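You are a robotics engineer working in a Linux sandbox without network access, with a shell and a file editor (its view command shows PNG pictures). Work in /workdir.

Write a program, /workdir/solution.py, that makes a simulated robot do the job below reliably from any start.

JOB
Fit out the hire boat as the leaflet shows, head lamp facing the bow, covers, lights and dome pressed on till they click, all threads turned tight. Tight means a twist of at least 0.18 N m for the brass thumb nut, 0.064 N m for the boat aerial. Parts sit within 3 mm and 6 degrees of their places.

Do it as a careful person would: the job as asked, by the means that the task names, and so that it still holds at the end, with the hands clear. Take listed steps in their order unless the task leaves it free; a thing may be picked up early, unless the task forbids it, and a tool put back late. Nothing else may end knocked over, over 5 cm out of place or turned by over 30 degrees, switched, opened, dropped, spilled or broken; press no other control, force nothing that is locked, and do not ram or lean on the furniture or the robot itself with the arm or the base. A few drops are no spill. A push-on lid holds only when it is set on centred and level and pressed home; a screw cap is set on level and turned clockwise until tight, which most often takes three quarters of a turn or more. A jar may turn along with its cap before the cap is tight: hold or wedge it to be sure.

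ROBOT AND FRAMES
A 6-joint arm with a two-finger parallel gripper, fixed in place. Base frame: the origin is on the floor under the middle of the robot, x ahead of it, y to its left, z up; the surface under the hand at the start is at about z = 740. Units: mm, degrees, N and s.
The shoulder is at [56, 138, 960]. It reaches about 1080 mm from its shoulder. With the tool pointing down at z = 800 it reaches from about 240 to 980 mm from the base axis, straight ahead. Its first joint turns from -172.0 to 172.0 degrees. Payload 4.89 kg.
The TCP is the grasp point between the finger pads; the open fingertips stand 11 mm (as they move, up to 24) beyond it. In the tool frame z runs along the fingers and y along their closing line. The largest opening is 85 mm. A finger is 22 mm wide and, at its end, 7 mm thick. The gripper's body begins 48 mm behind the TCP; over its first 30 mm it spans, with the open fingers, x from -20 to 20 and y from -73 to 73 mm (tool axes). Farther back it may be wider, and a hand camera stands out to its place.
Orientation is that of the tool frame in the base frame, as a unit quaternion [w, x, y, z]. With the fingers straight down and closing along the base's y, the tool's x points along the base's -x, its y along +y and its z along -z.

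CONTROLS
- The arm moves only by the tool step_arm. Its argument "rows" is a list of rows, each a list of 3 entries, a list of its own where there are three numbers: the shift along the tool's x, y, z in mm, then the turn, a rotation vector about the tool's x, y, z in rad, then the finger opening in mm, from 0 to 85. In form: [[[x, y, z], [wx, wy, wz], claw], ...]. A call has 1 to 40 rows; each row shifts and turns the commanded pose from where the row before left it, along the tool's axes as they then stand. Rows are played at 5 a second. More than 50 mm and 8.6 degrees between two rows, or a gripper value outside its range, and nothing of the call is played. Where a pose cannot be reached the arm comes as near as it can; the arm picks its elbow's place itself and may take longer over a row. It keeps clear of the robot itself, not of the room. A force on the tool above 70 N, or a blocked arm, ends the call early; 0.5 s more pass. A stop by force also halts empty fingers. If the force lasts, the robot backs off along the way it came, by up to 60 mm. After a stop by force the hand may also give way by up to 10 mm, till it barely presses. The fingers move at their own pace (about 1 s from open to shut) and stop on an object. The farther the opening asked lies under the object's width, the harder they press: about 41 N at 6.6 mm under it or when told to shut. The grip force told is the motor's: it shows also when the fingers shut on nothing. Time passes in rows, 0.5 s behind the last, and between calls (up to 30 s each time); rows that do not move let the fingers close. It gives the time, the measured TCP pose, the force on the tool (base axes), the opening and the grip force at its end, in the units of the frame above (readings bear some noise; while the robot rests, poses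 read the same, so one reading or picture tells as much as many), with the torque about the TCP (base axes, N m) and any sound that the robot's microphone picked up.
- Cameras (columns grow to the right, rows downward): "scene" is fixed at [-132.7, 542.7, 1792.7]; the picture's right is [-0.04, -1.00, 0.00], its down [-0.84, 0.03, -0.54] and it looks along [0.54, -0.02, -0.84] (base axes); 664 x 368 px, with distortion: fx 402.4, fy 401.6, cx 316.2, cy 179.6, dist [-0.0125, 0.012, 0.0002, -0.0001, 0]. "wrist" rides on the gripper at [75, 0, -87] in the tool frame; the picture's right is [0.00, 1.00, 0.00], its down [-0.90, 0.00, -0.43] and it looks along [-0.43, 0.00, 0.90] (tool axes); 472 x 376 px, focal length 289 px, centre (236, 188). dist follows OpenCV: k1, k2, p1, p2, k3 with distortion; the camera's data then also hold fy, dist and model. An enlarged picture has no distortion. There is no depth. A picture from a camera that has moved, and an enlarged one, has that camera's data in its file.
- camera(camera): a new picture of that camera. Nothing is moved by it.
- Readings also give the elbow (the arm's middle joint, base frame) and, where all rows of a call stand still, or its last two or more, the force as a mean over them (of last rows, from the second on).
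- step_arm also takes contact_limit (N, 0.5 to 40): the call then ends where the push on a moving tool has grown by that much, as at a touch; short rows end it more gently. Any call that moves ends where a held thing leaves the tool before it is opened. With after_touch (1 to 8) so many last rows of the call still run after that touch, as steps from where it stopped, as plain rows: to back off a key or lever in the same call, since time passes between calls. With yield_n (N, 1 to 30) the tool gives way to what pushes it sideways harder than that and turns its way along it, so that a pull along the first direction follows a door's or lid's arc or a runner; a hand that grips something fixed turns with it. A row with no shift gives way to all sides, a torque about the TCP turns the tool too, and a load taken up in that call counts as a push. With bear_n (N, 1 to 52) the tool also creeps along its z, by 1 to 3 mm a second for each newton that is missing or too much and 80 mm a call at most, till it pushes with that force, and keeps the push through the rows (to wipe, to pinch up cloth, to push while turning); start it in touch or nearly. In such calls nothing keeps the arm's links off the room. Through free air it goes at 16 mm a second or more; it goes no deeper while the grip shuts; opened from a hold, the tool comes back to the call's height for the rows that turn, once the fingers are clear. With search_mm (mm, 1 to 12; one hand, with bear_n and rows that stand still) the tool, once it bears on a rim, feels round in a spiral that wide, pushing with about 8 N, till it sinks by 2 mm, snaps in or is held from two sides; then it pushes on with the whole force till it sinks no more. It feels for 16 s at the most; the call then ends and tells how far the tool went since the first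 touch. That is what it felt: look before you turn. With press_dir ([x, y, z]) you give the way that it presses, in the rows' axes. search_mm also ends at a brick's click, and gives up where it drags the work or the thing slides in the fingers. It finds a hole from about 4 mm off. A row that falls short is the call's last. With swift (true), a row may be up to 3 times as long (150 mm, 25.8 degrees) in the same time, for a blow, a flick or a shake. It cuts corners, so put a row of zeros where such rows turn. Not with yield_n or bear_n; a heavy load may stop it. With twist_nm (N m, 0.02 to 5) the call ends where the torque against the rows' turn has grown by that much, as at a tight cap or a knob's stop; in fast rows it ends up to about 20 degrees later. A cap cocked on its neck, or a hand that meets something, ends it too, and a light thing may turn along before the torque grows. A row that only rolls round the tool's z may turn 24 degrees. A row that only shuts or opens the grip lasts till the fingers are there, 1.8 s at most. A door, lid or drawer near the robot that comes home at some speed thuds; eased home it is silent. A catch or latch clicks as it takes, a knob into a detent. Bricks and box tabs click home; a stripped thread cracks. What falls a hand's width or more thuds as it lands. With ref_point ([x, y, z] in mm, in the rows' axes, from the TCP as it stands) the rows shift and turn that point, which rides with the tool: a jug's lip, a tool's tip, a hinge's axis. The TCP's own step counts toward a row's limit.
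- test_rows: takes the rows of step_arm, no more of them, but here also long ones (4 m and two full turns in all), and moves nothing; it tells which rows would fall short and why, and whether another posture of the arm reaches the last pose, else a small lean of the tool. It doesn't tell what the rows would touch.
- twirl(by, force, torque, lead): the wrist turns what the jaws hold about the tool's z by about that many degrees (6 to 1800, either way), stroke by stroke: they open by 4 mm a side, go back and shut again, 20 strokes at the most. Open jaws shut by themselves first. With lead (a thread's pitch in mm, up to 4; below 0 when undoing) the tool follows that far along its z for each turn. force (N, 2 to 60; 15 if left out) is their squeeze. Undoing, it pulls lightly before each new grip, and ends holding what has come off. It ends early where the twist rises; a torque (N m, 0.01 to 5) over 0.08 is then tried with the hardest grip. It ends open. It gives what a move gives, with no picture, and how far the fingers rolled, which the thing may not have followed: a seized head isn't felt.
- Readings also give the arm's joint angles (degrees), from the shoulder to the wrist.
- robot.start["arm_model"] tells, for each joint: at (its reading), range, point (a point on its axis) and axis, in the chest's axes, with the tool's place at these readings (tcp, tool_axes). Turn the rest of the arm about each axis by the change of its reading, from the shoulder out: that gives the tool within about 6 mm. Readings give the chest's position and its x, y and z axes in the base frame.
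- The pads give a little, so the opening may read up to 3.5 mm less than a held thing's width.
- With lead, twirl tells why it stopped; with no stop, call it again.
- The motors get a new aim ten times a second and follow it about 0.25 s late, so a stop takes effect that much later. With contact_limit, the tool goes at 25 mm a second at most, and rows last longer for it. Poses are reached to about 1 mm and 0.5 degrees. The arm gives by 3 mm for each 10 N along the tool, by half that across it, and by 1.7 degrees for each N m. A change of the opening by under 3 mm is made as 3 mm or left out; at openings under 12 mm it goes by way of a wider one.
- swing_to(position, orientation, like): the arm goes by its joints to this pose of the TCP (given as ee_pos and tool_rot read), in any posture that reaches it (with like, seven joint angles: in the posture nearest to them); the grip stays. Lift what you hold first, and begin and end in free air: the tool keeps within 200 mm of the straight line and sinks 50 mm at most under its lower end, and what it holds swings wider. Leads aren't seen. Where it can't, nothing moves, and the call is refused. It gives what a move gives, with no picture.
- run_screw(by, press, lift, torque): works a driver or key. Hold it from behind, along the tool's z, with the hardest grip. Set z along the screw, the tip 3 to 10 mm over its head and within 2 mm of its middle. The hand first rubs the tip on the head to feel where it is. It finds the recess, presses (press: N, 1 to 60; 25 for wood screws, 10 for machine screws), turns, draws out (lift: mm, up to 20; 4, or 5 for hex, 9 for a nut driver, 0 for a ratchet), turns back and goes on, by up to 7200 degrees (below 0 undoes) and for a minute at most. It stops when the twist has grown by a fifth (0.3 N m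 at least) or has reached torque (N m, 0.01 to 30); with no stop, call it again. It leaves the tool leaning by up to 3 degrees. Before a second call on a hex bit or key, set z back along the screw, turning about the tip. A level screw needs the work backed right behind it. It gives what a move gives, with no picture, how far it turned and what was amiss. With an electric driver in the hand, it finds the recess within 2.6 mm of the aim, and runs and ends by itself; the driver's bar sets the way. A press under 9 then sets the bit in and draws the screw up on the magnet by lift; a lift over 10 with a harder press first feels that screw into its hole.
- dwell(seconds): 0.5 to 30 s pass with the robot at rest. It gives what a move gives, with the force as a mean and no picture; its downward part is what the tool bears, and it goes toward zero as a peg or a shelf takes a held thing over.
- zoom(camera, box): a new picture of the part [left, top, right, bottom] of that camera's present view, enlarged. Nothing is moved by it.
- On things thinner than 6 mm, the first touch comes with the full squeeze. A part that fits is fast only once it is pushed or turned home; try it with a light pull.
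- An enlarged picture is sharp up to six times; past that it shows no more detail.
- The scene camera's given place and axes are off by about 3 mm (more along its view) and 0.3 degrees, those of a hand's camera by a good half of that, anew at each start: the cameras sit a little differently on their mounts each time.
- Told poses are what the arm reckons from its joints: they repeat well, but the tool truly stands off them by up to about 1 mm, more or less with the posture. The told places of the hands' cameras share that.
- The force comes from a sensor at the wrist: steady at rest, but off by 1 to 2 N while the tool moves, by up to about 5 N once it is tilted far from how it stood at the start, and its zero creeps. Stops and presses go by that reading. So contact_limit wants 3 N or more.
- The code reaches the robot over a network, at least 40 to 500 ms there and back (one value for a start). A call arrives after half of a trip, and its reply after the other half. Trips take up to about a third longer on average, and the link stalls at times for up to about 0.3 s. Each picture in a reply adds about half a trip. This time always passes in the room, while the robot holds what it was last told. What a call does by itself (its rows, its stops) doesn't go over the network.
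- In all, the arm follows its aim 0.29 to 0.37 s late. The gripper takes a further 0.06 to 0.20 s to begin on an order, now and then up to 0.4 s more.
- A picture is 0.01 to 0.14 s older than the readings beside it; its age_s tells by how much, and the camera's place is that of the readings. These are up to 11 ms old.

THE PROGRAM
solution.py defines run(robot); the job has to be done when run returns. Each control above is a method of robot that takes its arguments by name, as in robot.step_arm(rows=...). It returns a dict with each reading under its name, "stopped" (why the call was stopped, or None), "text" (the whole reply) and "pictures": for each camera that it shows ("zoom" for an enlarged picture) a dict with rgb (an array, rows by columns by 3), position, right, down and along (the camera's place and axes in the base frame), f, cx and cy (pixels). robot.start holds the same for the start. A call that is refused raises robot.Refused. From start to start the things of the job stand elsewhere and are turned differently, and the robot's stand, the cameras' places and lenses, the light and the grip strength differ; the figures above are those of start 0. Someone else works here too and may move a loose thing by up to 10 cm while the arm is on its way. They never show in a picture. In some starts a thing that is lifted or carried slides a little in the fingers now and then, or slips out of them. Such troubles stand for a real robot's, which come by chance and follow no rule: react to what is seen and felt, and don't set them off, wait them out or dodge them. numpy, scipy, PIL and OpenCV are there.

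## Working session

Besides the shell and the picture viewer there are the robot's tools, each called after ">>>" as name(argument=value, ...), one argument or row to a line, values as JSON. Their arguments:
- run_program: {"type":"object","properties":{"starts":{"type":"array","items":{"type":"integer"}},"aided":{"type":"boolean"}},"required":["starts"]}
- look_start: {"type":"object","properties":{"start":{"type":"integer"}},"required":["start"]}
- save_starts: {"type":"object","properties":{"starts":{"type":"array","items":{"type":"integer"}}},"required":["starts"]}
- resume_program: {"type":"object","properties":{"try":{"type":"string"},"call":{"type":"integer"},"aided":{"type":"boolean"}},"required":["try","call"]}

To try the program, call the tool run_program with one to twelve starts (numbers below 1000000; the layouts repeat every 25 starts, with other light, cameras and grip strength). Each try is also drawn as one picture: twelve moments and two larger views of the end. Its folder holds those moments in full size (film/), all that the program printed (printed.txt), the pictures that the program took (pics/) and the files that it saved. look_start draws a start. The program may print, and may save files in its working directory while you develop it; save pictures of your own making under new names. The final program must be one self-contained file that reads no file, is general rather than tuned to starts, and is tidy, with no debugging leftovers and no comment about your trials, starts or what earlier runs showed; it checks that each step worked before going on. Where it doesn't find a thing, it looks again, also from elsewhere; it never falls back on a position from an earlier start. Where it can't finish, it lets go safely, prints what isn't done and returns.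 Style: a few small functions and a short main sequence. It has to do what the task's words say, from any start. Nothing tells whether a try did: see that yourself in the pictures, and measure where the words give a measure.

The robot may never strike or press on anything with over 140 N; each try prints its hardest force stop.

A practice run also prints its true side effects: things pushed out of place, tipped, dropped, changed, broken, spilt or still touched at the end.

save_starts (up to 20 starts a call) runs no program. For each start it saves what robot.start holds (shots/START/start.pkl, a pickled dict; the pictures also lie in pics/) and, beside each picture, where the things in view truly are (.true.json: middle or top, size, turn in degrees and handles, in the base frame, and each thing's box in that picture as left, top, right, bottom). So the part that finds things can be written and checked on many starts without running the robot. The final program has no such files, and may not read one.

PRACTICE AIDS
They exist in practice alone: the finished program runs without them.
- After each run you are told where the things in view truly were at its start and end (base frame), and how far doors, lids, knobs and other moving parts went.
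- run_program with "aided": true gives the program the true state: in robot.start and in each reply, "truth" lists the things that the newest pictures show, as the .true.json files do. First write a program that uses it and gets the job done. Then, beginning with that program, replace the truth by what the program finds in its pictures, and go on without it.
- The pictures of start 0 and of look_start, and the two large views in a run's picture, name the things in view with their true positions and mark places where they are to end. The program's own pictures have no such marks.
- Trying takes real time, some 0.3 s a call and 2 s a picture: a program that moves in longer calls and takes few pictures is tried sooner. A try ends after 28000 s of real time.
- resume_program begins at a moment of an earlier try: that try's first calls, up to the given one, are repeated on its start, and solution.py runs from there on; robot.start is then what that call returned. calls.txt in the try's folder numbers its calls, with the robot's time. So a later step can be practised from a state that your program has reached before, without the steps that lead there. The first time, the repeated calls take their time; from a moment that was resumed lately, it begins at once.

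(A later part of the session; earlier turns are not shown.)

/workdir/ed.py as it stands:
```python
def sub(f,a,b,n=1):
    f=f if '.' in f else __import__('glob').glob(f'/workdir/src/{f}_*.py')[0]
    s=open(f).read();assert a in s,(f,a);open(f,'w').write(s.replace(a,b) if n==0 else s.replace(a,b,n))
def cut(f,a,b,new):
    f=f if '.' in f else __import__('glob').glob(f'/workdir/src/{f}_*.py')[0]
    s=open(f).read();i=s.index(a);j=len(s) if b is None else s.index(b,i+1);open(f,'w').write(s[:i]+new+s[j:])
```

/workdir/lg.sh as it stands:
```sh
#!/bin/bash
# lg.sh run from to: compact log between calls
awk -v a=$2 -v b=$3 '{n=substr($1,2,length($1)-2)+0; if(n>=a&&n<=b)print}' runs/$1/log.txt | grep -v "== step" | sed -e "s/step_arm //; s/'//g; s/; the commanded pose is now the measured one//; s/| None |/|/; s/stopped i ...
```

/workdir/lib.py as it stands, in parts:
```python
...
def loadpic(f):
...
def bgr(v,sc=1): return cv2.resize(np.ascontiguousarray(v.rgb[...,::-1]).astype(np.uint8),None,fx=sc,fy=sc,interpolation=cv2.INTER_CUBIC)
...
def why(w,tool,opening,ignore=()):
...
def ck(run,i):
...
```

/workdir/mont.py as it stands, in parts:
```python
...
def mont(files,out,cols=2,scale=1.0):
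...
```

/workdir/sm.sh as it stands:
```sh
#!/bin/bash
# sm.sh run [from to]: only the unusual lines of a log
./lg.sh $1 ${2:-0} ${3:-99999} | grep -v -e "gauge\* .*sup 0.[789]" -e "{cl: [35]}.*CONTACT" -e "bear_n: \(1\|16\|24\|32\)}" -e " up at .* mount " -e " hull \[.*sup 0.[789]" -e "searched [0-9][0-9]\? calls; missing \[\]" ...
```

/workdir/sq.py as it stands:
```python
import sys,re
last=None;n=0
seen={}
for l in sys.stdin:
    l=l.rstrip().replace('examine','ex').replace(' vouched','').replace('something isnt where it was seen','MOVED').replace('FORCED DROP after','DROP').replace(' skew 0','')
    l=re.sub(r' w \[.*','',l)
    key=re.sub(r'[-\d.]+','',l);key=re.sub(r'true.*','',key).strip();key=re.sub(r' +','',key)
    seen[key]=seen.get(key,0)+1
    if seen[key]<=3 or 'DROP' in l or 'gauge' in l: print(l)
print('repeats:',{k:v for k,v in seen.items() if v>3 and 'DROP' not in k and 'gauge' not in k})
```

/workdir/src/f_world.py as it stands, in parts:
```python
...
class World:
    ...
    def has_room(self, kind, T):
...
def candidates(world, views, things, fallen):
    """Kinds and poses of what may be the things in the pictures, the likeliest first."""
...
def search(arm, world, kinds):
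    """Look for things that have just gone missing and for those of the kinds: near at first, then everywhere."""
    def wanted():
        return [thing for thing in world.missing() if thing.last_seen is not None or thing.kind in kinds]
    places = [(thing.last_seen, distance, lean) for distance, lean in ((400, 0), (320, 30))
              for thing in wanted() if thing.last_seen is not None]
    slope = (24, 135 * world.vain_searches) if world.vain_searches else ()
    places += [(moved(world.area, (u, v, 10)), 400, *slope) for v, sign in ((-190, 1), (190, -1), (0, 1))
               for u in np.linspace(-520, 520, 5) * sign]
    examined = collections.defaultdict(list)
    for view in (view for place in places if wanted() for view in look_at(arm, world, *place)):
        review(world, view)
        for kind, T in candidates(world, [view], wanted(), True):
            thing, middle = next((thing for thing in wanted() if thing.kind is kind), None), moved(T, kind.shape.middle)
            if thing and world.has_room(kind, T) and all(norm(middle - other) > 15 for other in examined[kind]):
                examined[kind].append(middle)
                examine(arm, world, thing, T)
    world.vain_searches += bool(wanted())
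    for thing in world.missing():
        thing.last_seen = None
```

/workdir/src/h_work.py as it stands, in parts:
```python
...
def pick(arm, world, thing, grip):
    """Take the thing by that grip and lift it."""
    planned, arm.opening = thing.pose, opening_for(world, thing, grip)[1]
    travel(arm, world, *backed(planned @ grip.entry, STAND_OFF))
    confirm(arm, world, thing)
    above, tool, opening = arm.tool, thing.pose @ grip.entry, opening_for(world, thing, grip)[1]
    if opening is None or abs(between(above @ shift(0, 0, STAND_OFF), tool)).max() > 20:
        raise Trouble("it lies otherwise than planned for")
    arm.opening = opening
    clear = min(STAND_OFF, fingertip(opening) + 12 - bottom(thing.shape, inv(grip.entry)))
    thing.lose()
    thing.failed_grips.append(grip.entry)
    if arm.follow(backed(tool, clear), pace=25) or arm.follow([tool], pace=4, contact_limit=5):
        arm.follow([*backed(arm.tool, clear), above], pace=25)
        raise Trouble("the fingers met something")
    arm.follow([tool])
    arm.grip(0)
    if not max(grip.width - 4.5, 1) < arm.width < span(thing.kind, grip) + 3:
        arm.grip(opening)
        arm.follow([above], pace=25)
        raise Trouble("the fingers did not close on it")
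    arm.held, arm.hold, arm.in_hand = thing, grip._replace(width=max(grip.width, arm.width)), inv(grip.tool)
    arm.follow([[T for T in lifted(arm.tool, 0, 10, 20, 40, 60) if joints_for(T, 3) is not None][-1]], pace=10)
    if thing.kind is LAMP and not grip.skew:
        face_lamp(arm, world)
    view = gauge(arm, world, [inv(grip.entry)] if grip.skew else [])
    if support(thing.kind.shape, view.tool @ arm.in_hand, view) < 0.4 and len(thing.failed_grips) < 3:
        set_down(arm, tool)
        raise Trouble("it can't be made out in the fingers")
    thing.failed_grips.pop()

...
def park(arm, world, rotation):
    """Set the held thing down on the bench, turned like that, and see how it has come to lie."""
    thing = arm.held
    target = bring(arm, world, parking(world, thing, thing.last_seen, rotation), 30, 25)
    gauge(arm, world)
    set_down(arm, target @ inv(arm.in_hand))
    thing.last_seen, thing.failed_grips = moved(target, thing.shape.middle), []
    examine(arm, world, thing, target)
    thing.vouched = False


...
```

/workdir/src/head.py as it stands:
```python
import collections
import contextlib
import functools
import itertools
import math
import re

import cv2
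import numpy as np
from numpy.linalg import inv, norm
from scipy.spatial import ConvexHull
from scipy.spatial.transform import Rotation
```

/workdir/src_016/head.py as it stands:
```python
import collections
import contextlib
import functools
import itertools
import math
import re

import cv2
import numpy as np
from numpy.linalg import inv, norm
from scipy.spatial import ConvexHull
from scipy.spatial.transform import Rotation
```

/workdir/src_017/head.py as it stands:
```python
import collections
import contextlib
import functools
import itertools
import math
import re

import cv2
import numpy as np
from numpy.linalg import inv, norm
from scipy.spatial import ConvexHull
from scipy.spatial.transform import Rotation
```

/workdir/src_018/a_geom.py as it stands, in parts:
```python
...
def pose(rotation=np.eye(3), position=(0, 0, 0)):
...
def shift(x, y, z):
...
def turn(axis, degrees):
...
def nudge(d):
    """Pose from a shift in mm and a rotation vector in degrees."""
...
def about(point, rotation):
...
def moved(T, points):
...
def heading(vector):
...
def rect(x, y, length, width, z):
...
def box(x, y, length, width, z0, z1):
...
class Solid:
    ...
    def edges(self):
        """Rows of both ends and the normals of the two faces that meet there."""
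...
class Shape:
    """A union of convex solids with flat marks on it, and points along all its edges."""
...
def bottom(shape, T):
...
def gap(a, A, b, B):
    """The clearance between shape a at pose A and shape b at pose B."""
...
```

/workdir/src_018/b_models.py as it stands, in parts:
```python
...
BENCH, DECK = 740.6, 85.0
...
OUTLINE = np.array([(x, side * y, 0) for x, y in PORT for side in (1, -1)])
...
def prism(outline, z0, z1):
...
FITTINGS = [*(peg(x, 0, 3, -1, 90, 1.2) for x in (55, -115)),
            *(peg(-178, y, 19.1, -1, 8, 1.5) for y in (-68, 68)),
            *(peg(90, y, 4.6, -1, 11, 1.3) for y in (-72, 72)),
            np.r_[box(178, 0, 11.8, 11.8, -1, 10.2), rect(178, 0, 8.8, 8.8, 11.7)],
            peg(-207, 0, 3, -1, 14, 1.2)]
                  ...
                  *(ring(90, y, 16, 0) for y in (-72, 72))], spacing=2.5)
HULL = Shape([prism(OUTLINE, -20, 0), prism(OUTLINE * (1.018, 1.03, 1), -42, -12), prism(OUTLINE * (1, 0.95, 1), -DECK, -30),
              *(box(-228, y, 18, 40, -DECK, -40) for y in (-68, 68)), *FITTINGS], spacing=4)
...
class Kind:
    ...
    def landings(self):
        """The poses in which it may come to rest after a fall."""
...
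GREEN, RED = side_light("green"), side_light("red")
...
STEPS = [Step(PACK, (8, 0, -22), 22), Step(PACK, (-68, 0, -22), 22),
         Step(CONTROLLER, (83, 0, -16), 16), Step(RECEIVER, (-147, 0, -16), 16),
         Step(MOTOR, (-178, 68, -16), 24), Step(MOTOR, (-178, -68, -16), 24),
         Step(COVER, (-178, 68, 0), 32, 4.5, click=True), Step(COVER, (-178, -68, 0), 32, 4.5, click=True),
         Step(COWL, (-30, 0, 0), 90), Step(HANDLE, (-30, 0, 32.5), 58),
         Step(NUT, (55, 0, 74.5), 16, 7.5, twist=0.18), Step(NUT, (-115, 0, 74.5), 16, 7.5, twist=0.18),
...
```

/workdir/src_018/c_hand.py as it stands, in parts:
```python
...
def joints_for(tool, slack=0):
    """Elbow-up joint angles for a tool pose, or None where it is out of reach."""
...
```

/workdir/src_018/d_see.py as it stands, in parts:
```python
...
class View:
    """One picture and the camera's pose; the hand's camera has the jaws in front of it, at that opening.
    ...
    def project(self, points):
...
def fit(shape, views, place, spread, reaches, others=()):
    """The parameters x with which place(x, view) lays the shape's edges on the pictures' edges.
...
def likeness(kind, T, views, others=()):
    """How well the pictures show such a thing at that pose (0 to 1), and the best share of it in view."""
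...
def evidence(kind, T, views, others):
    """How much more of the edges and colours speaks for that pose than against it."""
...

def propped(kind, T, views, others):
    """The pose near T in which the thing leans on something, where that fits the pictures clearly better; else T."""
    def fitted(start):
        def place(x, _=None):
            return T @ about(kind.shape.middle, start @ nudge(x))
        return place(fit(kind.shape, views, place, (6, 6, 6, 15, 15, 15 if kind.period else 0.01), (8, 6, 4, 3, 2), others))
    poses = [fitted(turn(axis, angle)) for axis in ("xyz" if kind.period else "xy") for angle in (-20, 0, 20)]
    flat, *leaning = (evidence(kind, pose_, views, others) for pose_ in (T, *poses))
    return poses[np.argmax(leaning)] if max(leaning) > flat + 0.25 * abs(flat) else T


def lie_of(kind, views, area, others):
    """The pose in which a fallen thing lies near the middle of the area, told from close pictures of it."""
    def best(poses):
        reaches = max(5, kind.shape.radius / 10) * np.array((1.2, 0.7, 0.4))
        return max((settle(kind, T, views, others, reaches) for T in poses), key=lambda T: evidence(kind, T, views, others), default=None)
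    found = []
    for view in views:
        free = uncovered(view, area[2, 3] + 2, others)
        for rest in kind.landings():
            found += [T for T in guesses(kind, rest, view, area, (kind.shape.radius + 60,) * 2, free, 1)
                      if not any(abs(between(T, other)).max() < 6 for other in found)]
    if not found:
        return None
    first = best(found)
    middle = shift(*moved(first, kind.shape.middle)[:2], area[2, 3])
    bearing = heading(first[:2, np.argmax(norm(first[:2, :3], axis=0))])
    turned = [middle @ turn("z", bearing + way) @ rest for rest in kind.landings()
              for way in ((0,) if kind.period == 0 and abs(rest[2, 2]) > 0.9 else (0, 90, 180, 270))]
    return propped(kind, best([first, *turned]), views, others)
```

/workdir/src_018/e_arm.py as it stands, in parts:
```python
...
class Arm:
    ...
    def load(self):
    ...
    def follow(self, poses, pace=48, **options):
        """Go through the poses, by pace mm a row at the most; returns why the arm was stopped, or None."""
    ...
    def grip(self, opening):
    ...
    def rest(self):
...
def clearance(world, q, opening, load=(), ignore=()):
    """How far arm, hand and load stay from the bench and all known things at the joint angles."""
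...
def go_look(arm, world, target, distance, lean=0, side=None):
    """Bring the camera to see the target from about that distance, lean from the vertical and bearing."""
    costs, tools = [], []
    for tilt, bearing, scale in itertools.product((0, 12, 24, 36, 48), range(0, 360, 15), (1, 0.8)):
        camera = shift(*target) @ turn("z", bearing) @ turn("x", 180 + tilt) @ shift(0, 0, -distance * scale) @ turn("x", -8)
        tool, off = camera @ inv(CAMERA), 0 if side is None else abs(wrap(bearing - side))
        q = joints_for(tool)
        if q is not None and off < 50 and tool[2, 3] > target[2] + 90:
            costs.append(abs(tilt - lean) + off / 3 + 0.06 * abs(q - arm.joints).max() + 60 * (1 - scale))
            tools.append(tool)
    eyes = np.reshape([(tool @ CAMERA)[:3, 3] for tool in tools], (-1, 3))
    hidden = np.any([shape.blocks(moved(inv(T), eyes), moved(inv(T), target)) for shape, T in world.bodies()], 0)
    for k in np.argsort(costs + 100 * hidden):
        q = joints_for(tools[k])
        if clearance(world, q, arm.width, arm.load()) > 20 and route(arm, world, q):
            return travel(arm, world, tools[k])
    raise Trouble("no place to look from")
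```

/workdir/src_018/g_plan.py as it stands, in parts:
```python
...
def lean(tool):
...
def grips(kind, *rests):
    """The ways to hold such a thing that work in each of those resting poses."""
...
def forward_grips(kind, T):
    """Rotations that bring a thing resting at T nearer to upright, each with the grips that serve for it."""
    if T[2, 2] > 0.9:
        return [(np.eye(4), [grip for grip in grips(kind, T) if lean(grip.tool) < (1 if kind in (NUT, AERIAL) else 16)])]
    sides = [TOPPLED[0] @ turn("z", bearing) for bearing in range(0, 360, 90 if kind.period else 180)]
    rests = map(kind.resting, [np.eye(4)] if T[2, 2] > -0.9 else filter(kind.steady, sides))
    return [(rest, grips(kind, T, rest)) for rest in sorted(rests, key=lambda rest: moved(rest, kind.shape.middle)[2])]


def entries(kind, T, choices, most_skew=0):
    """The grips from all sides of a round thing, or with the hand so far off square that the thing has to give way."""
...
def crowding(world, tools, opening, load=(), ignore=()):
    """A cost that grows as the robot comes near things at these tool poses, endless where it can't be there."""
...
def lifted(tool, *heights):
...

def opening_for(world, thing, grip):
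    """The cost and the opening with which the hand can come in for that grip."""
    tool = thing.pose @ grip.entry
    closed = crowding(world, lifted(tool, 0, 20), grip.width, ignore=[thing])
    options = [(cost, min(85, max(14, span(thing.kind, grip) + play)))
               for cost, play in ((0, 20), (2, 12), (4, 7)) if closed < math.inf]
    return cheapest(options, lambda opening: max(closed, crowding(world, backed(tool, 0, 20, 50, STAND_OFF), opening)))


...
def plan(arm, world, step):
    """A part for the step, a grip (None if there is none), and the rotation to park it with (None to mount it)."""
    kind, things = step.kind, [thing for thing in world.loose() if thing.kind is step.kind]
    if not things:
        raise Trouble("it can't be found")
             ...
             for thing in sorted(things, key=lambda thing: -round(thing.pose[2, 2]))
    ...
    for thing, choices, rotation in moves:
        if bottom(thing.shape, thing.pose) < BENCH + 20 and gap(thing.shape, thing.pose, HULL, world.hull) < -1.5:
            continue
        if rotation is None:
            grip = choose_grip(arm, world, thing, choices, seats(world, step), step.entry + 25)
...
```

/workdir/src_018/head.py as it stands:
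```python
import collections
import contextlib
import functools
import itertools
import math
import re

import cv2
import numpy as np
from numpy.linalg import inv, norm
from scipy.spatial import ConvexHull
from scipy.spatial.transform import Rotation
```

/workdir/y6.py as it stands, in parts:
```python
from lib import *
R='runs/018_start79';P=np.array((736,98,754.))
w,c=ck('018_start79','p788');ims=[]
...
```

View /workdir/tmp/a.png

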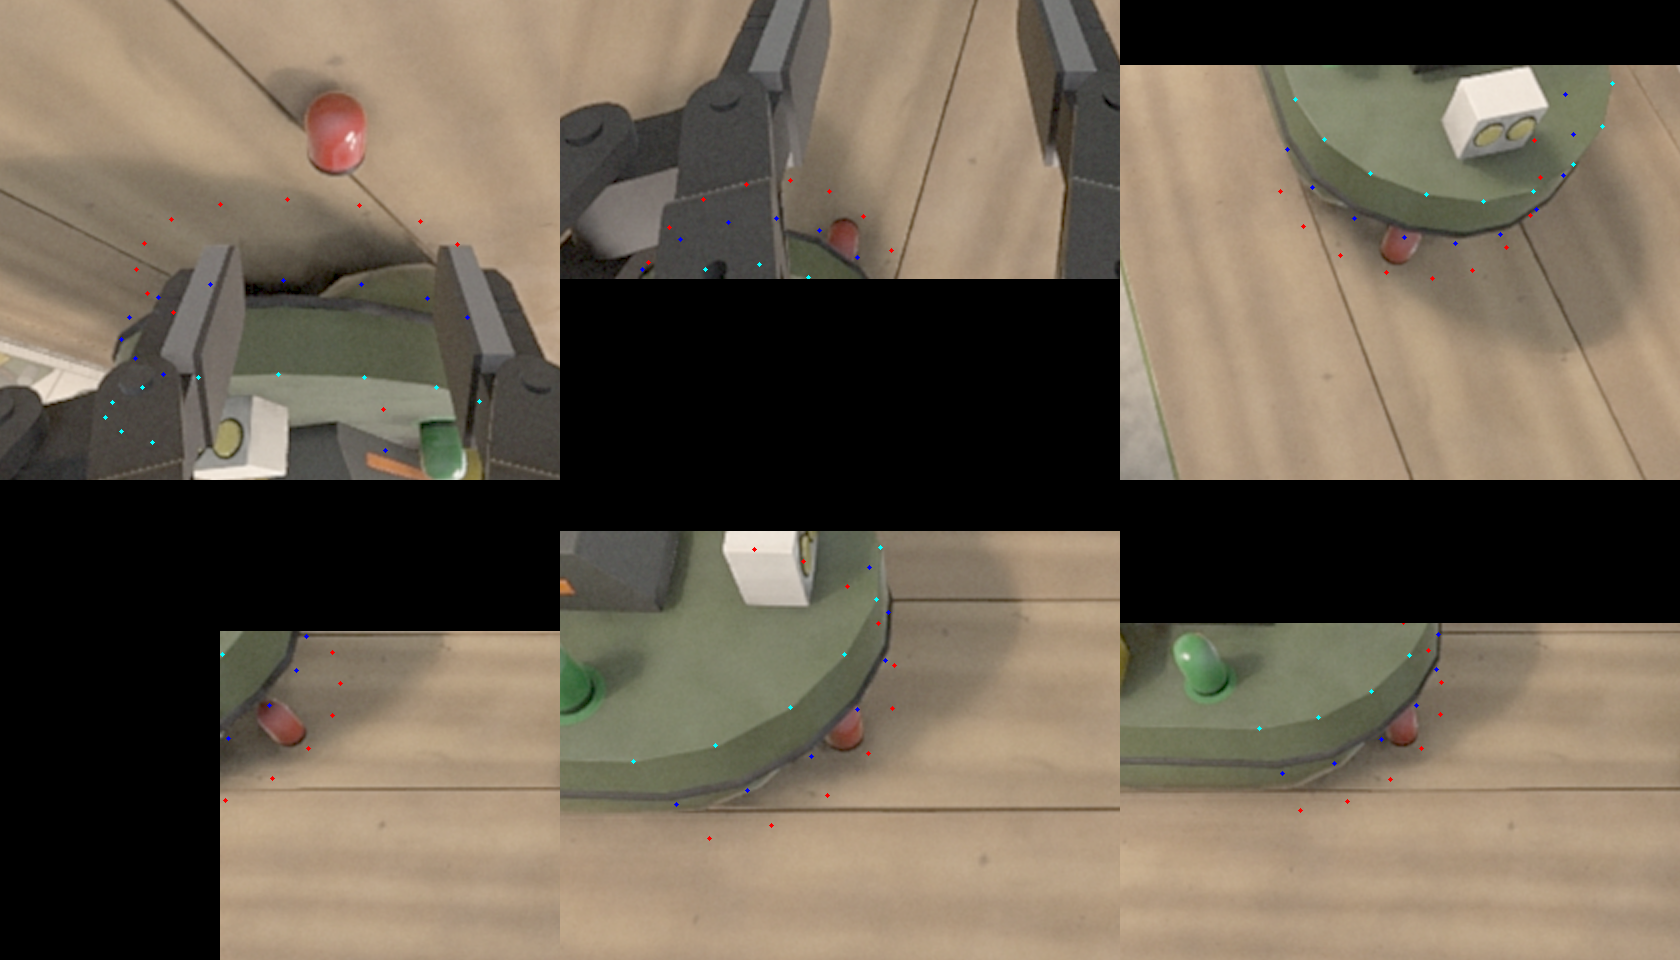

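```bash
cd /workdir && cat > y7.py <<'P'
from lib import *
C=[]
for R in sorted(glob.glob('runs/01[678]_start*')):
    if not os.path.exists(R+'/ck/0.pkl'): continue
    w,c=ck(R[5:],0);B=inv(w.hull)
    for f in glob.glob(R+'/pics/*_wrist.json'):
        d=json.load(open(f));e=moved(B,d['position']);a=B[:3,:3]@d['along']
        for name,P in (('bow',(200,0,-60)),('stern',(-225,0,-60))):
            r=np.array(P)-e;n=norm(r)
            if r@a/n>.85 and n<520 and (e[0]-P[0])*np.sign(P[0])>80: C.append((name,math.degrees(math.asin(-r[2]/n)),f,e,R))
C.sort(key=lambda x:x[1]);pickle.dump(C,open('tmp/low.pkl','wb'))
for nm in ('bow','stern'):
    for x in [x for x in C if x[0]==nm][:8]: print(nm,round(x[1]),x[2],x[3].round())
P
python3 y7.py
```

```text
bow 14 runs/016_start27/pics/1777_wrist.json [ 645. -230.   69.]
bow 14 runs/016_start27/pics/1743_wrist.json [ 644. -232.   69.]
bow 14 runs/016_start27/pics/1708_wrist.json [ 643. -231.   69.]
bow 15 runs/016_start27/pics/1674_wrist.json [ 642. -230.   69.]
bow 15 runs/016_start27/pics/1639_wrist.json [ 642. -231.   70.]
bow 16 runs/018_start84/pics/750_wrist.json [ 598. -208.   67.]
bow 16 runs/016_start28/pics/1469_wrist.json [ 508. -327.   68.]
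bow 16 runs/018_start78/pics/716_wrist.json [ 503. -331.   68.]
stern 16 runs/016_start29/pics/665_wrist.json [-444. -264.   40.]
stern 16 runs/016_start31/pics/1289_wrist.json [-390. -286.   37.]
stern 18 runs/016_start31/pics/1281_wrist.json [-415. -335.   62.]
stern 20 runs/017_start53/pics/594_wrist.json [-349. -221.   33.]
stern 21 runs/018_start78/pics/614_wrist.json [-349. -221.   37.]
stern 21 runs/016_start30/pics/695_wrist.json [-541. -127.   72.]
stern 26 runs/016_start25/pics/582_wrist.json [-361. -241.   73.]
stern 28 runs/018_start80/pics/871_wrist.json [-540.  -66.  110.]
```

```bash
cd /workdir && cat > y8.py <<'P'
from lib import *
SLAB=float(sys.argv[1]);pont=eval(sys.argv[2])
sh=Shape([prism(OUTLINE,-20,0),prism(OUTLINE*(1.012,1.02,1),SLAB,SLAB+6),*(pont*(1,s,1) for s in (1,-1))],spacing=3)
ims=[]
for R,n,P in (('016_start27',1777,(170,0,-60)),('018_start84',750,(170,0,-60)),('018_start78',716,(170,0,-60)),('018_start79',810,(170,0,-60)),('016_start30',695,(-225,0,-60)),('016_start29',665,(-225,0,-60))):
    i=max([int(f[1:-4]) for f in os.listdir(f'runs/{R}/ck') if f[0]=='p' and int(f[1:-4])<n])
    w,c=ck(R,f'p{i}');v=View(loadpic(f'runs/{R}/pics/{n}_wrist.png'),c)
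    im=bgr(v,3);im=(255*(im/255.)**.5).astype(np.uint8)
    for a in (v.edges(sh,w.hull,(),2000)[1]+.5)*3-.5: cv2.circle(im,tuple(a.round().astype(int).tolist()),1,(0,0,255),-1)
    u=(v.project(moved(w.hull,P))*3).astype(int);ims.append(np.pad(im,((400,400),(400,400),(0,0)))[u[1]+210:u[1]+590,u[0]+50:u[0]+750])
mont(ims,'tmp/a.png',2)
P
python3 y8.py -36 "np.r_[box(-50,68,350,66,-85,-36),box(185,68,1,2,-85,-36)]"
```

```text
(no output)
```

View /workdir/tmp/a.png

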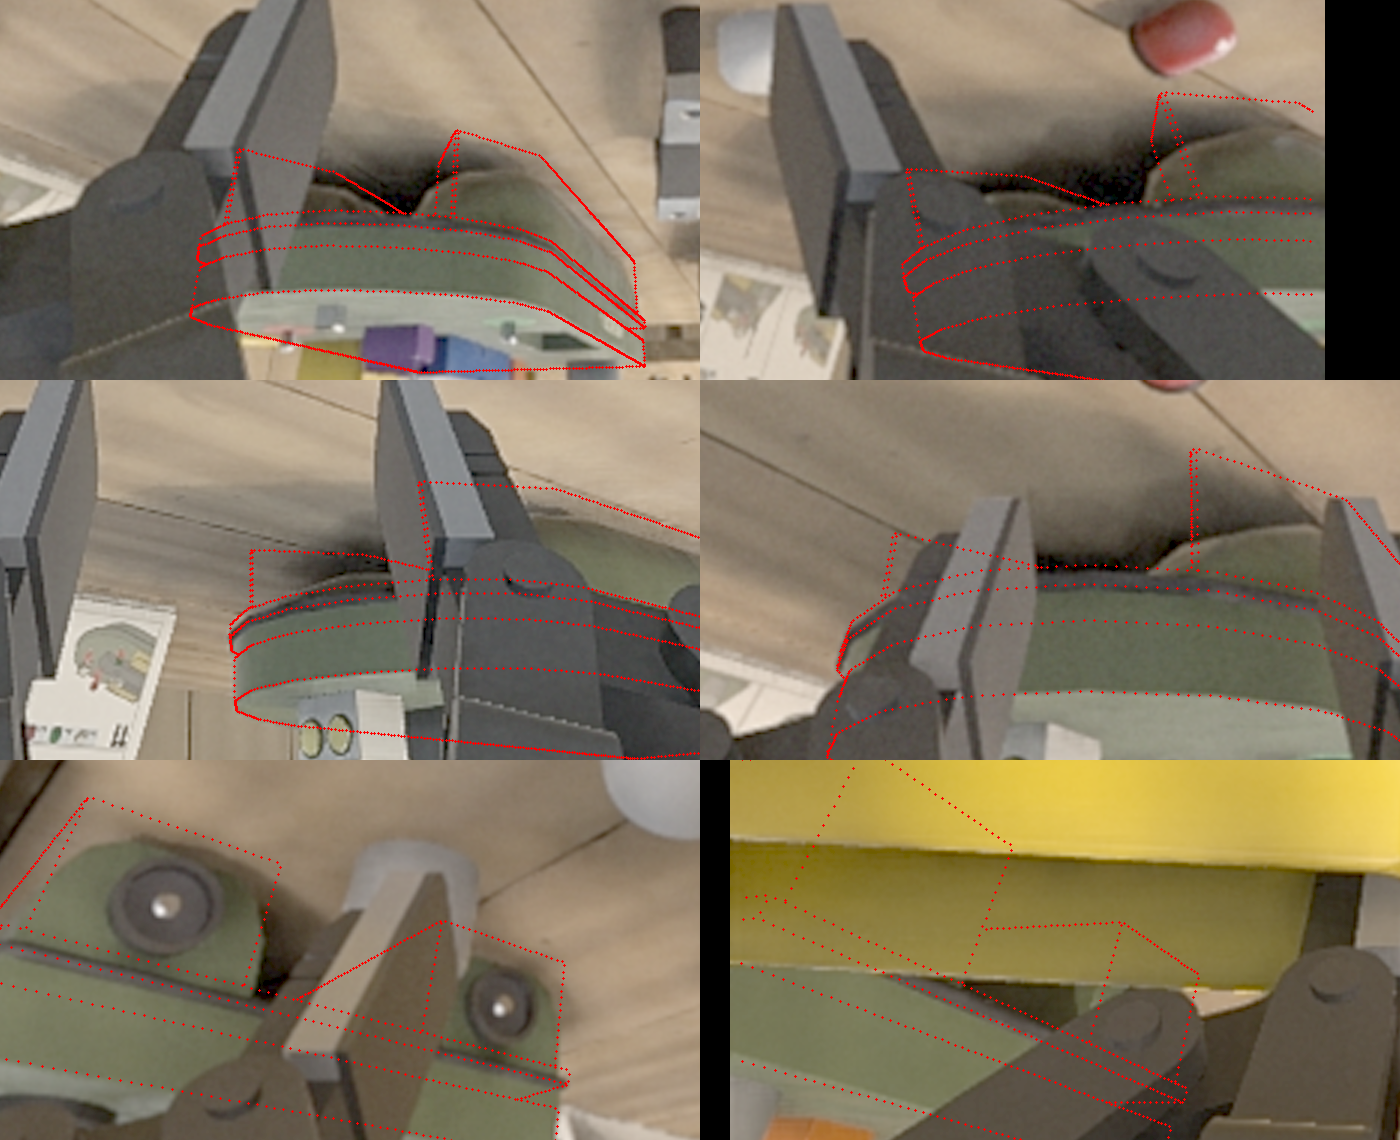

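```bash
cd /workdir && python3 y8.py -35 "np.r_[rect(-48,68,354,40,-85),box(-45,68,360,68,-68,-35),rect(165,62,2,30,-66),rect(195,55,2,10,-35)]"
```

```text
(no output)
```

View /workdir/tmp/a.png

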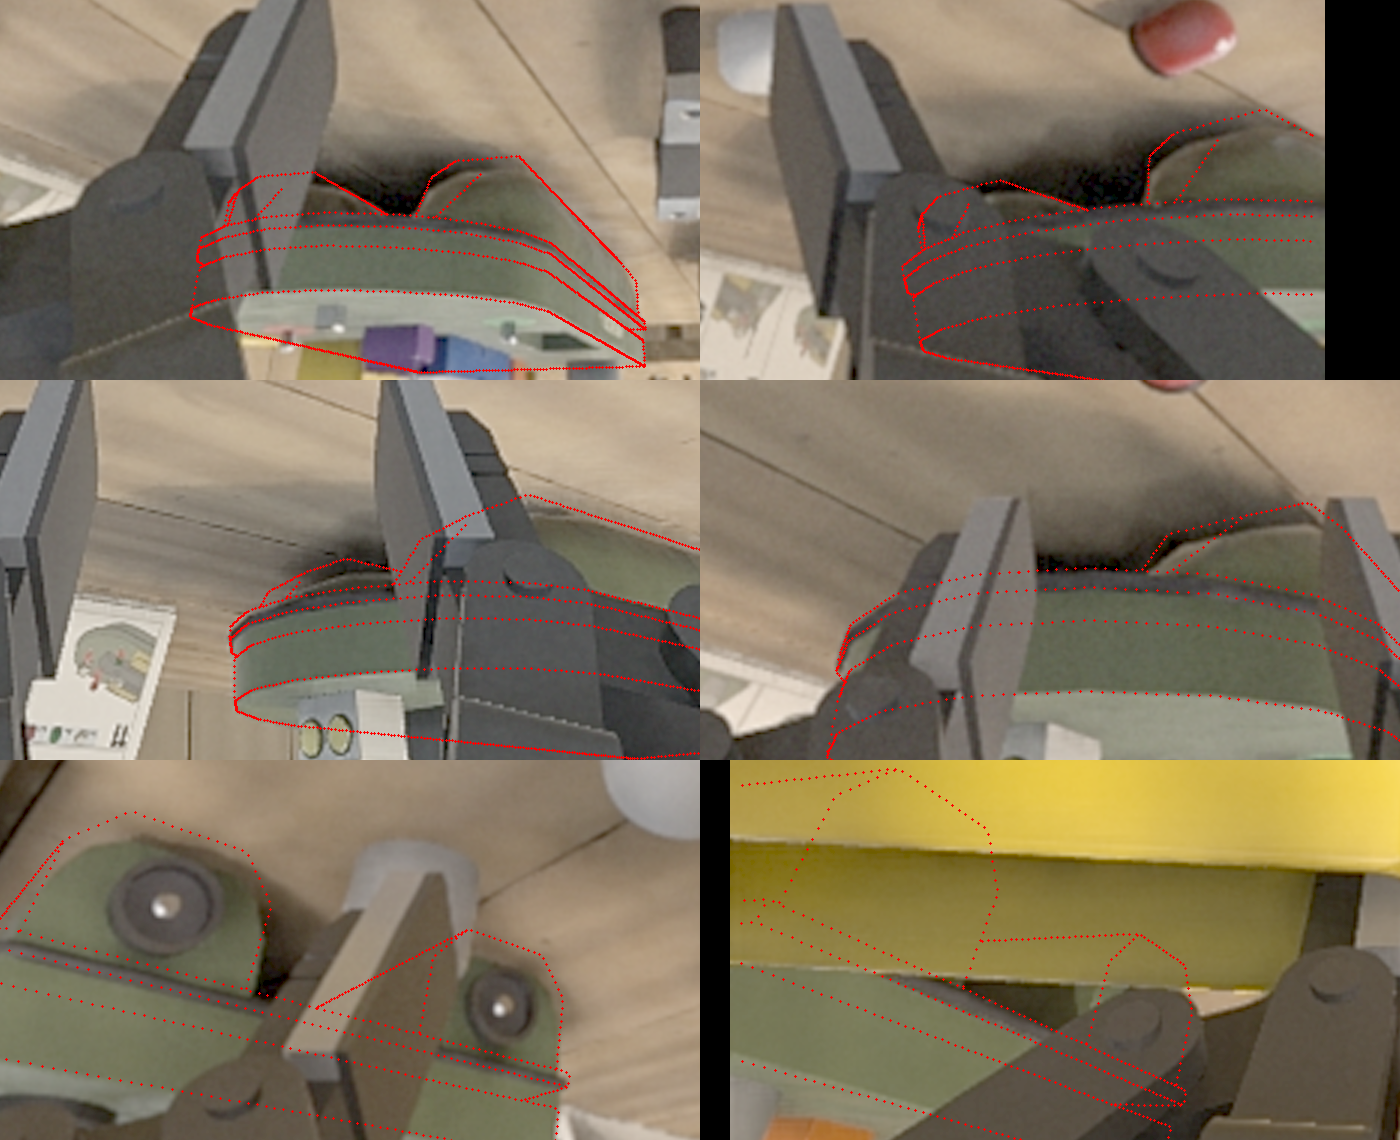

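```bash
cd /workdir && python3 - <<'P'
from ed import *
cut('b','HULL = Shape(','LEAN =','''PONTOON = np.r_[rect(-52, 68, 346, 36, -DECK), box(-45, 68, 360, 66, -66, -35), rect(162, 62, 2, 28, -63), rect(195, 55, 2, 10, -35)]
HULL = Shape([prism(OUTLINE, -20, 0), prism(OUTLINE * (1.018, 1.03, 1), -36, -12), PONTOON, PONTOON * (1, -1, 1),
              *(box(-228, y, 18, 40, -DECK, -40) for y in (-68, 68)), *FITTINGS], spacing=4)
''')
cut('d','def propped','def lie_of','''def propped(kind, flats, views, others):
    """The best of the poses in which the thing lies flat, or one that leans where that fits the pictures clearly better."""
    def fitted(start):
        def place(x, _=None):
            return start @ about(kind.shape.middle, nudge(x))
        return place(fit(kind.shape, views, place, (6, 6, 6, 15, 15, 15 if kind.period else 0.01), (8, 6, 4, 3, 2), others))

    def best(poses):
        return max(((evidence(kind, T, views, others), T) for T in poses), key=lambda pair: pair[0])
    least, flat = best(flats)
    if likeness(kind, flat, views, others)[0] > 0.6:
        return flat
    tilts = [about(kind.shape.middle, turn(axis, angle)) for axis in ("xyz" if kind.period else "xy") for angle in (-20, 20)]
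    score, leaning = best(fitted(T @ tilt) for T in flats for tilt in (np.eye(4), *tilts))
    return leaning if score > least + 0.25 * abs(least) else flat


''')
cut('d','    turned = [middle @',None,'''    ways = [(rest, (0,) if kind.period == 0 and abs(rest[2, 2]) > 0.9 else (0, 90, 180, 270)) for rest in kind.landings()]
    turned = [best([middle @ turn("z", bearing + yaw) @ rest for yaw in yaws]) for rest, yaws in ways]
    return propped(kind, [first, *turned], views, others)
''')
sub('e','itertools.product((0, 12, 24, 36, 48), range','itertools.product(range(0, 61, 12), range')
sub('f','''    slope = (24, 135''','''    places += [(moved(world.hull, (x, 0, 15 - DECK)), 330, 56, heading(world.hull[:, 0]) + side)
               for x, side in ((190, 55), (190, 125), (-220, -90))]
    slope = (24, 135''')
sub('g','[np.eye(4)] if T[2, 2] > -0.9 else','[np.eye(4)] if T[2, 2] > -0.5 else')
cut('g','def opening_for','    options = [(cost, min(85','''def drawing_out(world, thing, tool):
    """The level shift toward the wrist after which the hull no longer juts over the thing, or None."""
    for length in (0, 30, 50, 70, 90, 120):
        way = -length * tool[:3, 2] * (1, 1, 0)
        room = min(gap(thing.shape, T, HULL, world.hull) for T in lifted(shift(*way) @ thing.pose, 0, 25, 50))
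        if room > (3 if length else -1.5) or bottom(thing.shape, thing.pose) > BENCH + 20:
            return way
    return None


def opening_for(world, thing, grip):
    """The cost and the opening with which the hand can come in for that grip."""
    tool = thing.pose @ grip.entry
    way = drawing_out(world, thing, tool)
    closed = math.inf if way is None else crowding(world, [tool, *lifted(shift(*way) @ tool, 20)], grip.width, ignore=[thing])
''')
sub('g','''        if bottom(thing.shape, thing.pose) < BENCH + 20 and gap(thing.shape, thing.pose, HULL, world.hull) < -1.5:
            continue
''','')
sub('h','''    arm.opening = opening
    clear =''','''    arm.opening, way = opening, drawing_out(world, thing, tool)
    clear =''')
sub('h','''    arm.follow([[T for T in lifted(arm.tool, 0, 10''','''    if way.any():
        arm.follow(lifted(arm.tool, 2) + lifted(shift(*way) @ arm.tool, 2), pace=5)
    arm.follow([[T for T in lifted(arm.tool, 0, 10''')
sub('h','thing.last_seen, rotation), 30, 25)','thing.last_seen, rotation), 30, 45)')
P
cat > y9.py <<'P'
from lib import *
class A: joints=np.zeros(6)
R='018_start79';w,c=ck(R,'p788');t=[t for t in w.things if t.kind is RED][0];t.pose=None
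for n in (862,932,1072,1197,1193,1125):
    v=View(loadpic(f'runs/{R}/pics/{n}_wrist.png'),c,43)
    print(n,[(moved(inv(w.hull),moved(T,k.shape.middle)).round(),round(T[2,2],1),w.has_room(k,T)) for k,T in candidates(w,[v],[t],True)])
for p in ((197,-35),(197,35),(205,0),(190,0),(215,-40),(180,-85),(175,0)):
    t.pose=w.hull@shift(*p,-DECK);t0=time.time()
    th,g,rot=plan(A,w,STEPS[17])
    print(p,round(gap(t.shape,t.pose,HULL,w.hull),1),g and (lean(t.pose@g.entry),g.cost,opening_for(w,t,g),drawing_out(w,t,t.pose@g.entry)),rot is not None,round(time.time()-t0))
P
python3 y9.py
```

```text
862 [(array([201., -50., -70.]), np.float64(-1.0), True)]
932 []
1072 [(array([196., -34., -70.]), np.float64(1.0), True), (array([193., -31., -74.]), np.float64(-0.0), True), (array([208., -44., -70.]), np.float64(-1.0), True), (array([207., -40., -74.]), np.float64(-0.0), True)]
1197 [(array([195., -34., -74.]), np.float64(-0.0), True), (array([196., -35., -70.]), np.float64(1.0), True), (array([196., -35., -70.]), np.float64(1.0), True), (array([187., -27., -74.]), np.float64(-0.0), True), (array([197., -36., -70.]), np.float64(-1.0), True), (array([205., -43., -70.]), np.float64(-1.0), True), (array([206., -43., -74.]), np.float64(-0.0), True)]
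1193 [(array([195., -38., -74.]), np.float64(-0.0), True), (array([197., -34., -70.]), np.float64(1.0), True), (array([198., -41., -70.]), np.float64(-1.0), True), (array([201., -55., -70.]), np.float64(-1.0), True)]
1125 [(array([208., -37., -70.]), np.float64(-1.0), True)]
(197, -35) 15.1 (59.999999999999986, 13, (np.float64(0.9866813627688031), 43.0), array([  9.79, -42.18,   0.  ])) True 10
(197, 35) 15.1 None False 9
(205, 0) 20.0 None False 9
(190, 0) 20.0 None False 9
(215, -40) 20.0 (44.999999999999986, 6, (np.float64(0.6911688245431378), 43.0), array([  4.8 , -20.66,   0.  ])) True 10
(180, -85) 6.4 (29.99999999999998, 13, (np.float64(8.440592753161969), 35.0), array([ -7.28, -23.92,   0.  ])) True 10
(175, 0) 20.0 None False 9
```

```bash
cd /workdir && cat > y10.py <<'P'
from lib import *
R='018_start79';w,c=ck(R,'p788');t=[t for t in w.things if t.kind is RED][0]
for p in ((205,0),(197,35),(190,0)):
    t.pose=w.hull@shift(*p,-DECK);G=entries(RED,t.pose,grips(RED,t.pose),90);L=[]
    for g in G:
        tool=t.pose@g.entry
        if lean(tool)>50:
            q=joints_for(tool)
            if q is not None: L.append((clearance(w,q,30,(),[t]),heading((inv(w.hull)@tool)[:,2]),lean(tool),g.cost,why(w,tool,30,[t])))
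    L.sort(reverse=True);print(p,len(G),len(L))
    for l in L[:4]: print('  ',np.round(l[:4],1),l[4])
P
python3 y10.py
```

```text
(205, 0) 960 85
   [  4.2 180.   60.   13. ] hand2-hull:3.4 hand3-hull:3.4 hand0-hull:4.2
   [  1.5 180.   60.    9. ] hand2-hull:1.5 hand3-hull:1.5 hand0-bench:4.7
   [  1.5 165.   60.   13. ] hand3-hull:1.5 hand1-hull:4.0 hand0-hull:5.4
   [  0.1 180.   60.    6. ] hand2-hull:0.1 hand3-hull:0.1 hand0-bench:3.2
(197, 35) 960 79
   [ -6.1 180.   60.    9. ] hand3-hull:-6.1 hand0-bench:4.7 hand1-bench:4.7
   [ -7.4 180.   60.    6. ] hand3-hull:-7.4 hand0-bench:3.2 hand1-bench:3.2
   [ -7.4 180.   60.    3. ] hand3-hull:-7.4 hand0-bench:1.7 hand1-bench:1.7
   [-12.2 165.   60.   13. ] hand3-hull:-12.2 hand1-hull:4.2 hand4-hull:6.4
(190, 0) 960 85
   [ -7.5 180.   60.   13. ] hand3-hull:-7.5 hand2-hull:-7.5 hand0-hull:4.2
   [ -9.2 180.   60.    9. ] hand2-hull:-9.2 hand3-hull:-9.2 hand0-bench:4.7
   [ -9.2 180.   60.    6. ] hand2-hull:-9.2 hand3-hull:-9.2 hand0-bench:3.2
   [ -9.2 180.   60.    3. ] hand2-hull:-9.2 hand3-hull:-9.2 hand0-bench:1.7
```

```bash
cd /workdir && for s in 76 77 78 80 81 82 84 86; do echo "=== $s"; ./sm.sh 018_start$s | grep -v -e twirl -e "gauge \[" -e " ex.* like 0.[5-9]" -e "examine.* like 0.[5-9]" -e SANK -e haul -e " right " -e survey| python3 sq.py | cut -c1-120; done
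```

```text
=== 76
[275] overview [0.2 3. 0. ] sup 0.90 3
[337] {bear_n: 10} dz=3.9 w 45.6 |
[351] overview [-0.1 3. 0.2] sup 0.88 3
[351] cowl up at [368. 372. 741.] drag
[437] {bear_n: 10} dz=3.7 w 24.0 |
[440] {bear_n: 10, search_mm: 3.5} dz=2.2 w 23.7 | went: [-1.5, 0.7, -1.3]
[450] overview [-4.4 -2.4 -0.3] sup 0.88 3
[590] {cl: 5} dz=-2.3 w 2.9 |
[631] {cl: 5} dz=-2.3 w 3.2 |
[649] !! pick the fingers did not close on it
[679] lamp kept 0.86
[712] confirm [ 0. 1.1 -0.2 3.6 -0. 0. ] like 0.73
[823] confirm [-0. 3.2 0.7 11.1 -0. 0.1] like 0.61
[950] end
repeats: {}
=== 77
[38] !! confirm MOVED
[204] {bear_n: 10, search_mm: 3.5} dz=0.6 w 27.6 | went: [-1.4, -0.6, -0.3]
[371] {bear_n: 10} dz=3.4 w 24.0 |
[374] {bear_n: 10, search_mm: 3.5} dz=2.0 w 24.0 | went: [-0.2, 0.4, -1.2]
[562] {bear_n: 10, search_mm: 3.5} dz=7.8 w 2.7 | went: [-7.6, -0.5, -0.2]
[579] hull [ 0.1 -0.6 0.2 -0. 0. -0.1] sup 0.69
[599] {cl: 7} dz=-55.8 w 2.7 |
[618] overview [ 0.6 -11.6 0.7] sup 0.84 3
[662] !! pick the fingers did not close on it
[723] lamp kept 0.08
[955] end
repeats: {'[]{bear_n:,search_mm:}dz=w|went:[,,]': 7}
=== 78
[245] {bear_n: 10, search_mm: 3.5} dz=-0.2 w 27.9 | went: [0.3, -0.8, -0.5]
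[247] {cl: 5} dz=-0.2 w 27.9 |
[313] {bear_n: 10} dz=4.2 w 45.6 |
[453] {bear_n: 10, search_mm: 3.5} dz=7.0 w 28.8 | went: [-4.3, -1.9, -0.7]
[469] overview [-2.2 -3.3 0.7] sup 0.85 3
[539] {cl: 5} dz=-2.1 w 2.8 |
[558] gauge* [-0.8 -0.2 0.8 0. -0. 0. ] sup 0.62 w 49.6
[606] {cl: 5} dz=-1.7 w 2.8 |
[625] lamp kept 0.93
[714] {bear_n: 10, search_mm: 3.5} dz=5.5 w 22.9 | went: [-9.5, -2.2, -3.0]
[732] seated? False 11
[735] overview [-2.9 -5.2 -2.2] sup 0.84 3
[750] ex green light up off 0 n4 like 0.46
[759] {} w 22.9 | heard: pop
[925] {bear_n: 30} dz=18.8 w 0.0 |
[926] {bear_n: 42} dz=17.9 w 0.0 | heard: snap
[933] end
repeats: {}
=== 80
[98] confirm [0.1 0.4 0. 0. 0. 3.3] like 0.87
[217] {bear_n: 10, search_mm: 3.5} dz=0.7 w 28.0 | went: [-1.4, -0.9, -0.3]
[257] {bear_n: 10, search_mm: 3.5} dz=-0.1 w 28.0 | went: [0.1, -0.9, -0.5]
[320] {bear_n: 10} dz=5.5 w 45.5 |
[323] {bear_n: 10, search_mm: 3.5} dz=1.3 w 45.5 | went: [1.8, 0.3, -4.2]
[335] cowl up at [474. 303. 741.] drag
[535] overview [ 0.7 -3.8 0.1] sup 0.86 3
[586] {} w 0.0 | row 7: the held thing left the tool |
[586] !! pick SLIP
[637] {cl: 5} dz=-2.1 w 2.8 |
[691] {} w 0.0 | row 9: the held thing left the tool | heard: thud
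[691] !! park SLIP
[755] {} w 0.0 | row 6: the held thing left the tool | heard: thud
[875] {cl: 5} dz=-2.9 w 2.8 |
[887] !! confirm MOVED
[913] lamp kept 0.81
[918] hull [-0.5 0.2 -0.8 -0.1 0.1 -0. ] sup 0.61
[1039] !! confirm MOVED
[1188] end
repeats: {'[]{bear_n:,search_mm:}dz=w|went:[,,]': 4}
=== 81
[272] {bear_n: 10} dz=1.5 w 45.5 |
[344] {bear_n: 10} dz=3.3 w 24.1 |
[347] {bear_n: 10, search_mm: 3.5} dz=2.0 w 24.1 | went: [0.3, 0.3, -1.2]
[493] {bear_n: 10, search_mm: 3.5} dz=2.7 w 3.3 | went: [-2.1, 3.6, -0.4]
[503] overview [-3.7 -5.7 -1.1] sup 0.87 3
[536] {cl: 5} dz=-2.5 w 3.0 |
[548] !! pick it lies otherwise than planned for
[593] lamp kept 0.13
[853] {bear_n: 30} dz=18.6 w 0.0 |
[854] {bear_n: 42} dz=17.3 w 0.0 | heard: snap
[861] end
repeats: {}
=== 82
[82] !! pick the fingers did not close on it
[225] {bear_n: 10, search_mm: 3.5} dz=-0.1 w 27.5 | went: [-0.7, -0.8, -0.6]
[227] {cl: 5} dz=-0.2 w 27.5 |
[239] !! confirm MOVED
[251] ex drive motor up off 1 n2 like 0.46 true d1 tilt0
[346] {bear_n: 10} dz=8.4 w 45.4 |
[559] {bear_n: 10, search_mm: 3.5} dz=8.0 w 8.0 | went: [-0.2, 0.6, -0.1]
[562] {bear_n: 10, search_mm: 3.5} dz=7.7 w 7.7 | went: [-0.3, -1.5, -0.2]
[655] lamp flipped 0.92
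[762] !! confirm MOVED
[833] hull [-0.9 -1.3 -0. 0.1 0. 0.1] sup 0.59
[893] {bear_n: 30} dz=19.0 w 0.0 |
[894] {bear_n: 42} dz=18.2 w 0.0 | heard: snap
[901] end
repeats: {'[]{bear_n:,search_mm:}dz=w|went:[,,]': 4}
=== 84
[165] !! pick the fingers did not close on it
[268] {bear_n: 10, search_mm: 3.5} dz=0.6 w 28.0 | went: [0.0, -0.9, -0.2]
[336] {bear_n: 10} dz=2.0 w 45.5 |
[349] cowl up at [384. 422. 741.] drag
[563] seated? True 11
[566] overview [-4.9 0.4 -0.1] sup 0.82 3
[625] {cl: 5} dz=-2.8 w 2.8 |
[637] !! confirm MOVED
[663] lamp kept 0.07
[743] hull [ 0.4 -0.3 0.3 -0.1 0.1 -0. ] sup 0.63
[868] {bear_n: 30} dz=19.4 w 0.0 | heard: snap
[875] end
repeats: {}
=== 86
[64] power pack up at [1093. 262. 741.] drag
[312] {bear_n: 10} dz=3.3 w 46.0 |
[325] cowl up at [375. 393. 741.] drag
[599] {cl: 5} dz=-1.6 w 2.9 |
[618] lamp kept 0.82
[843] end
repeats: {}
```

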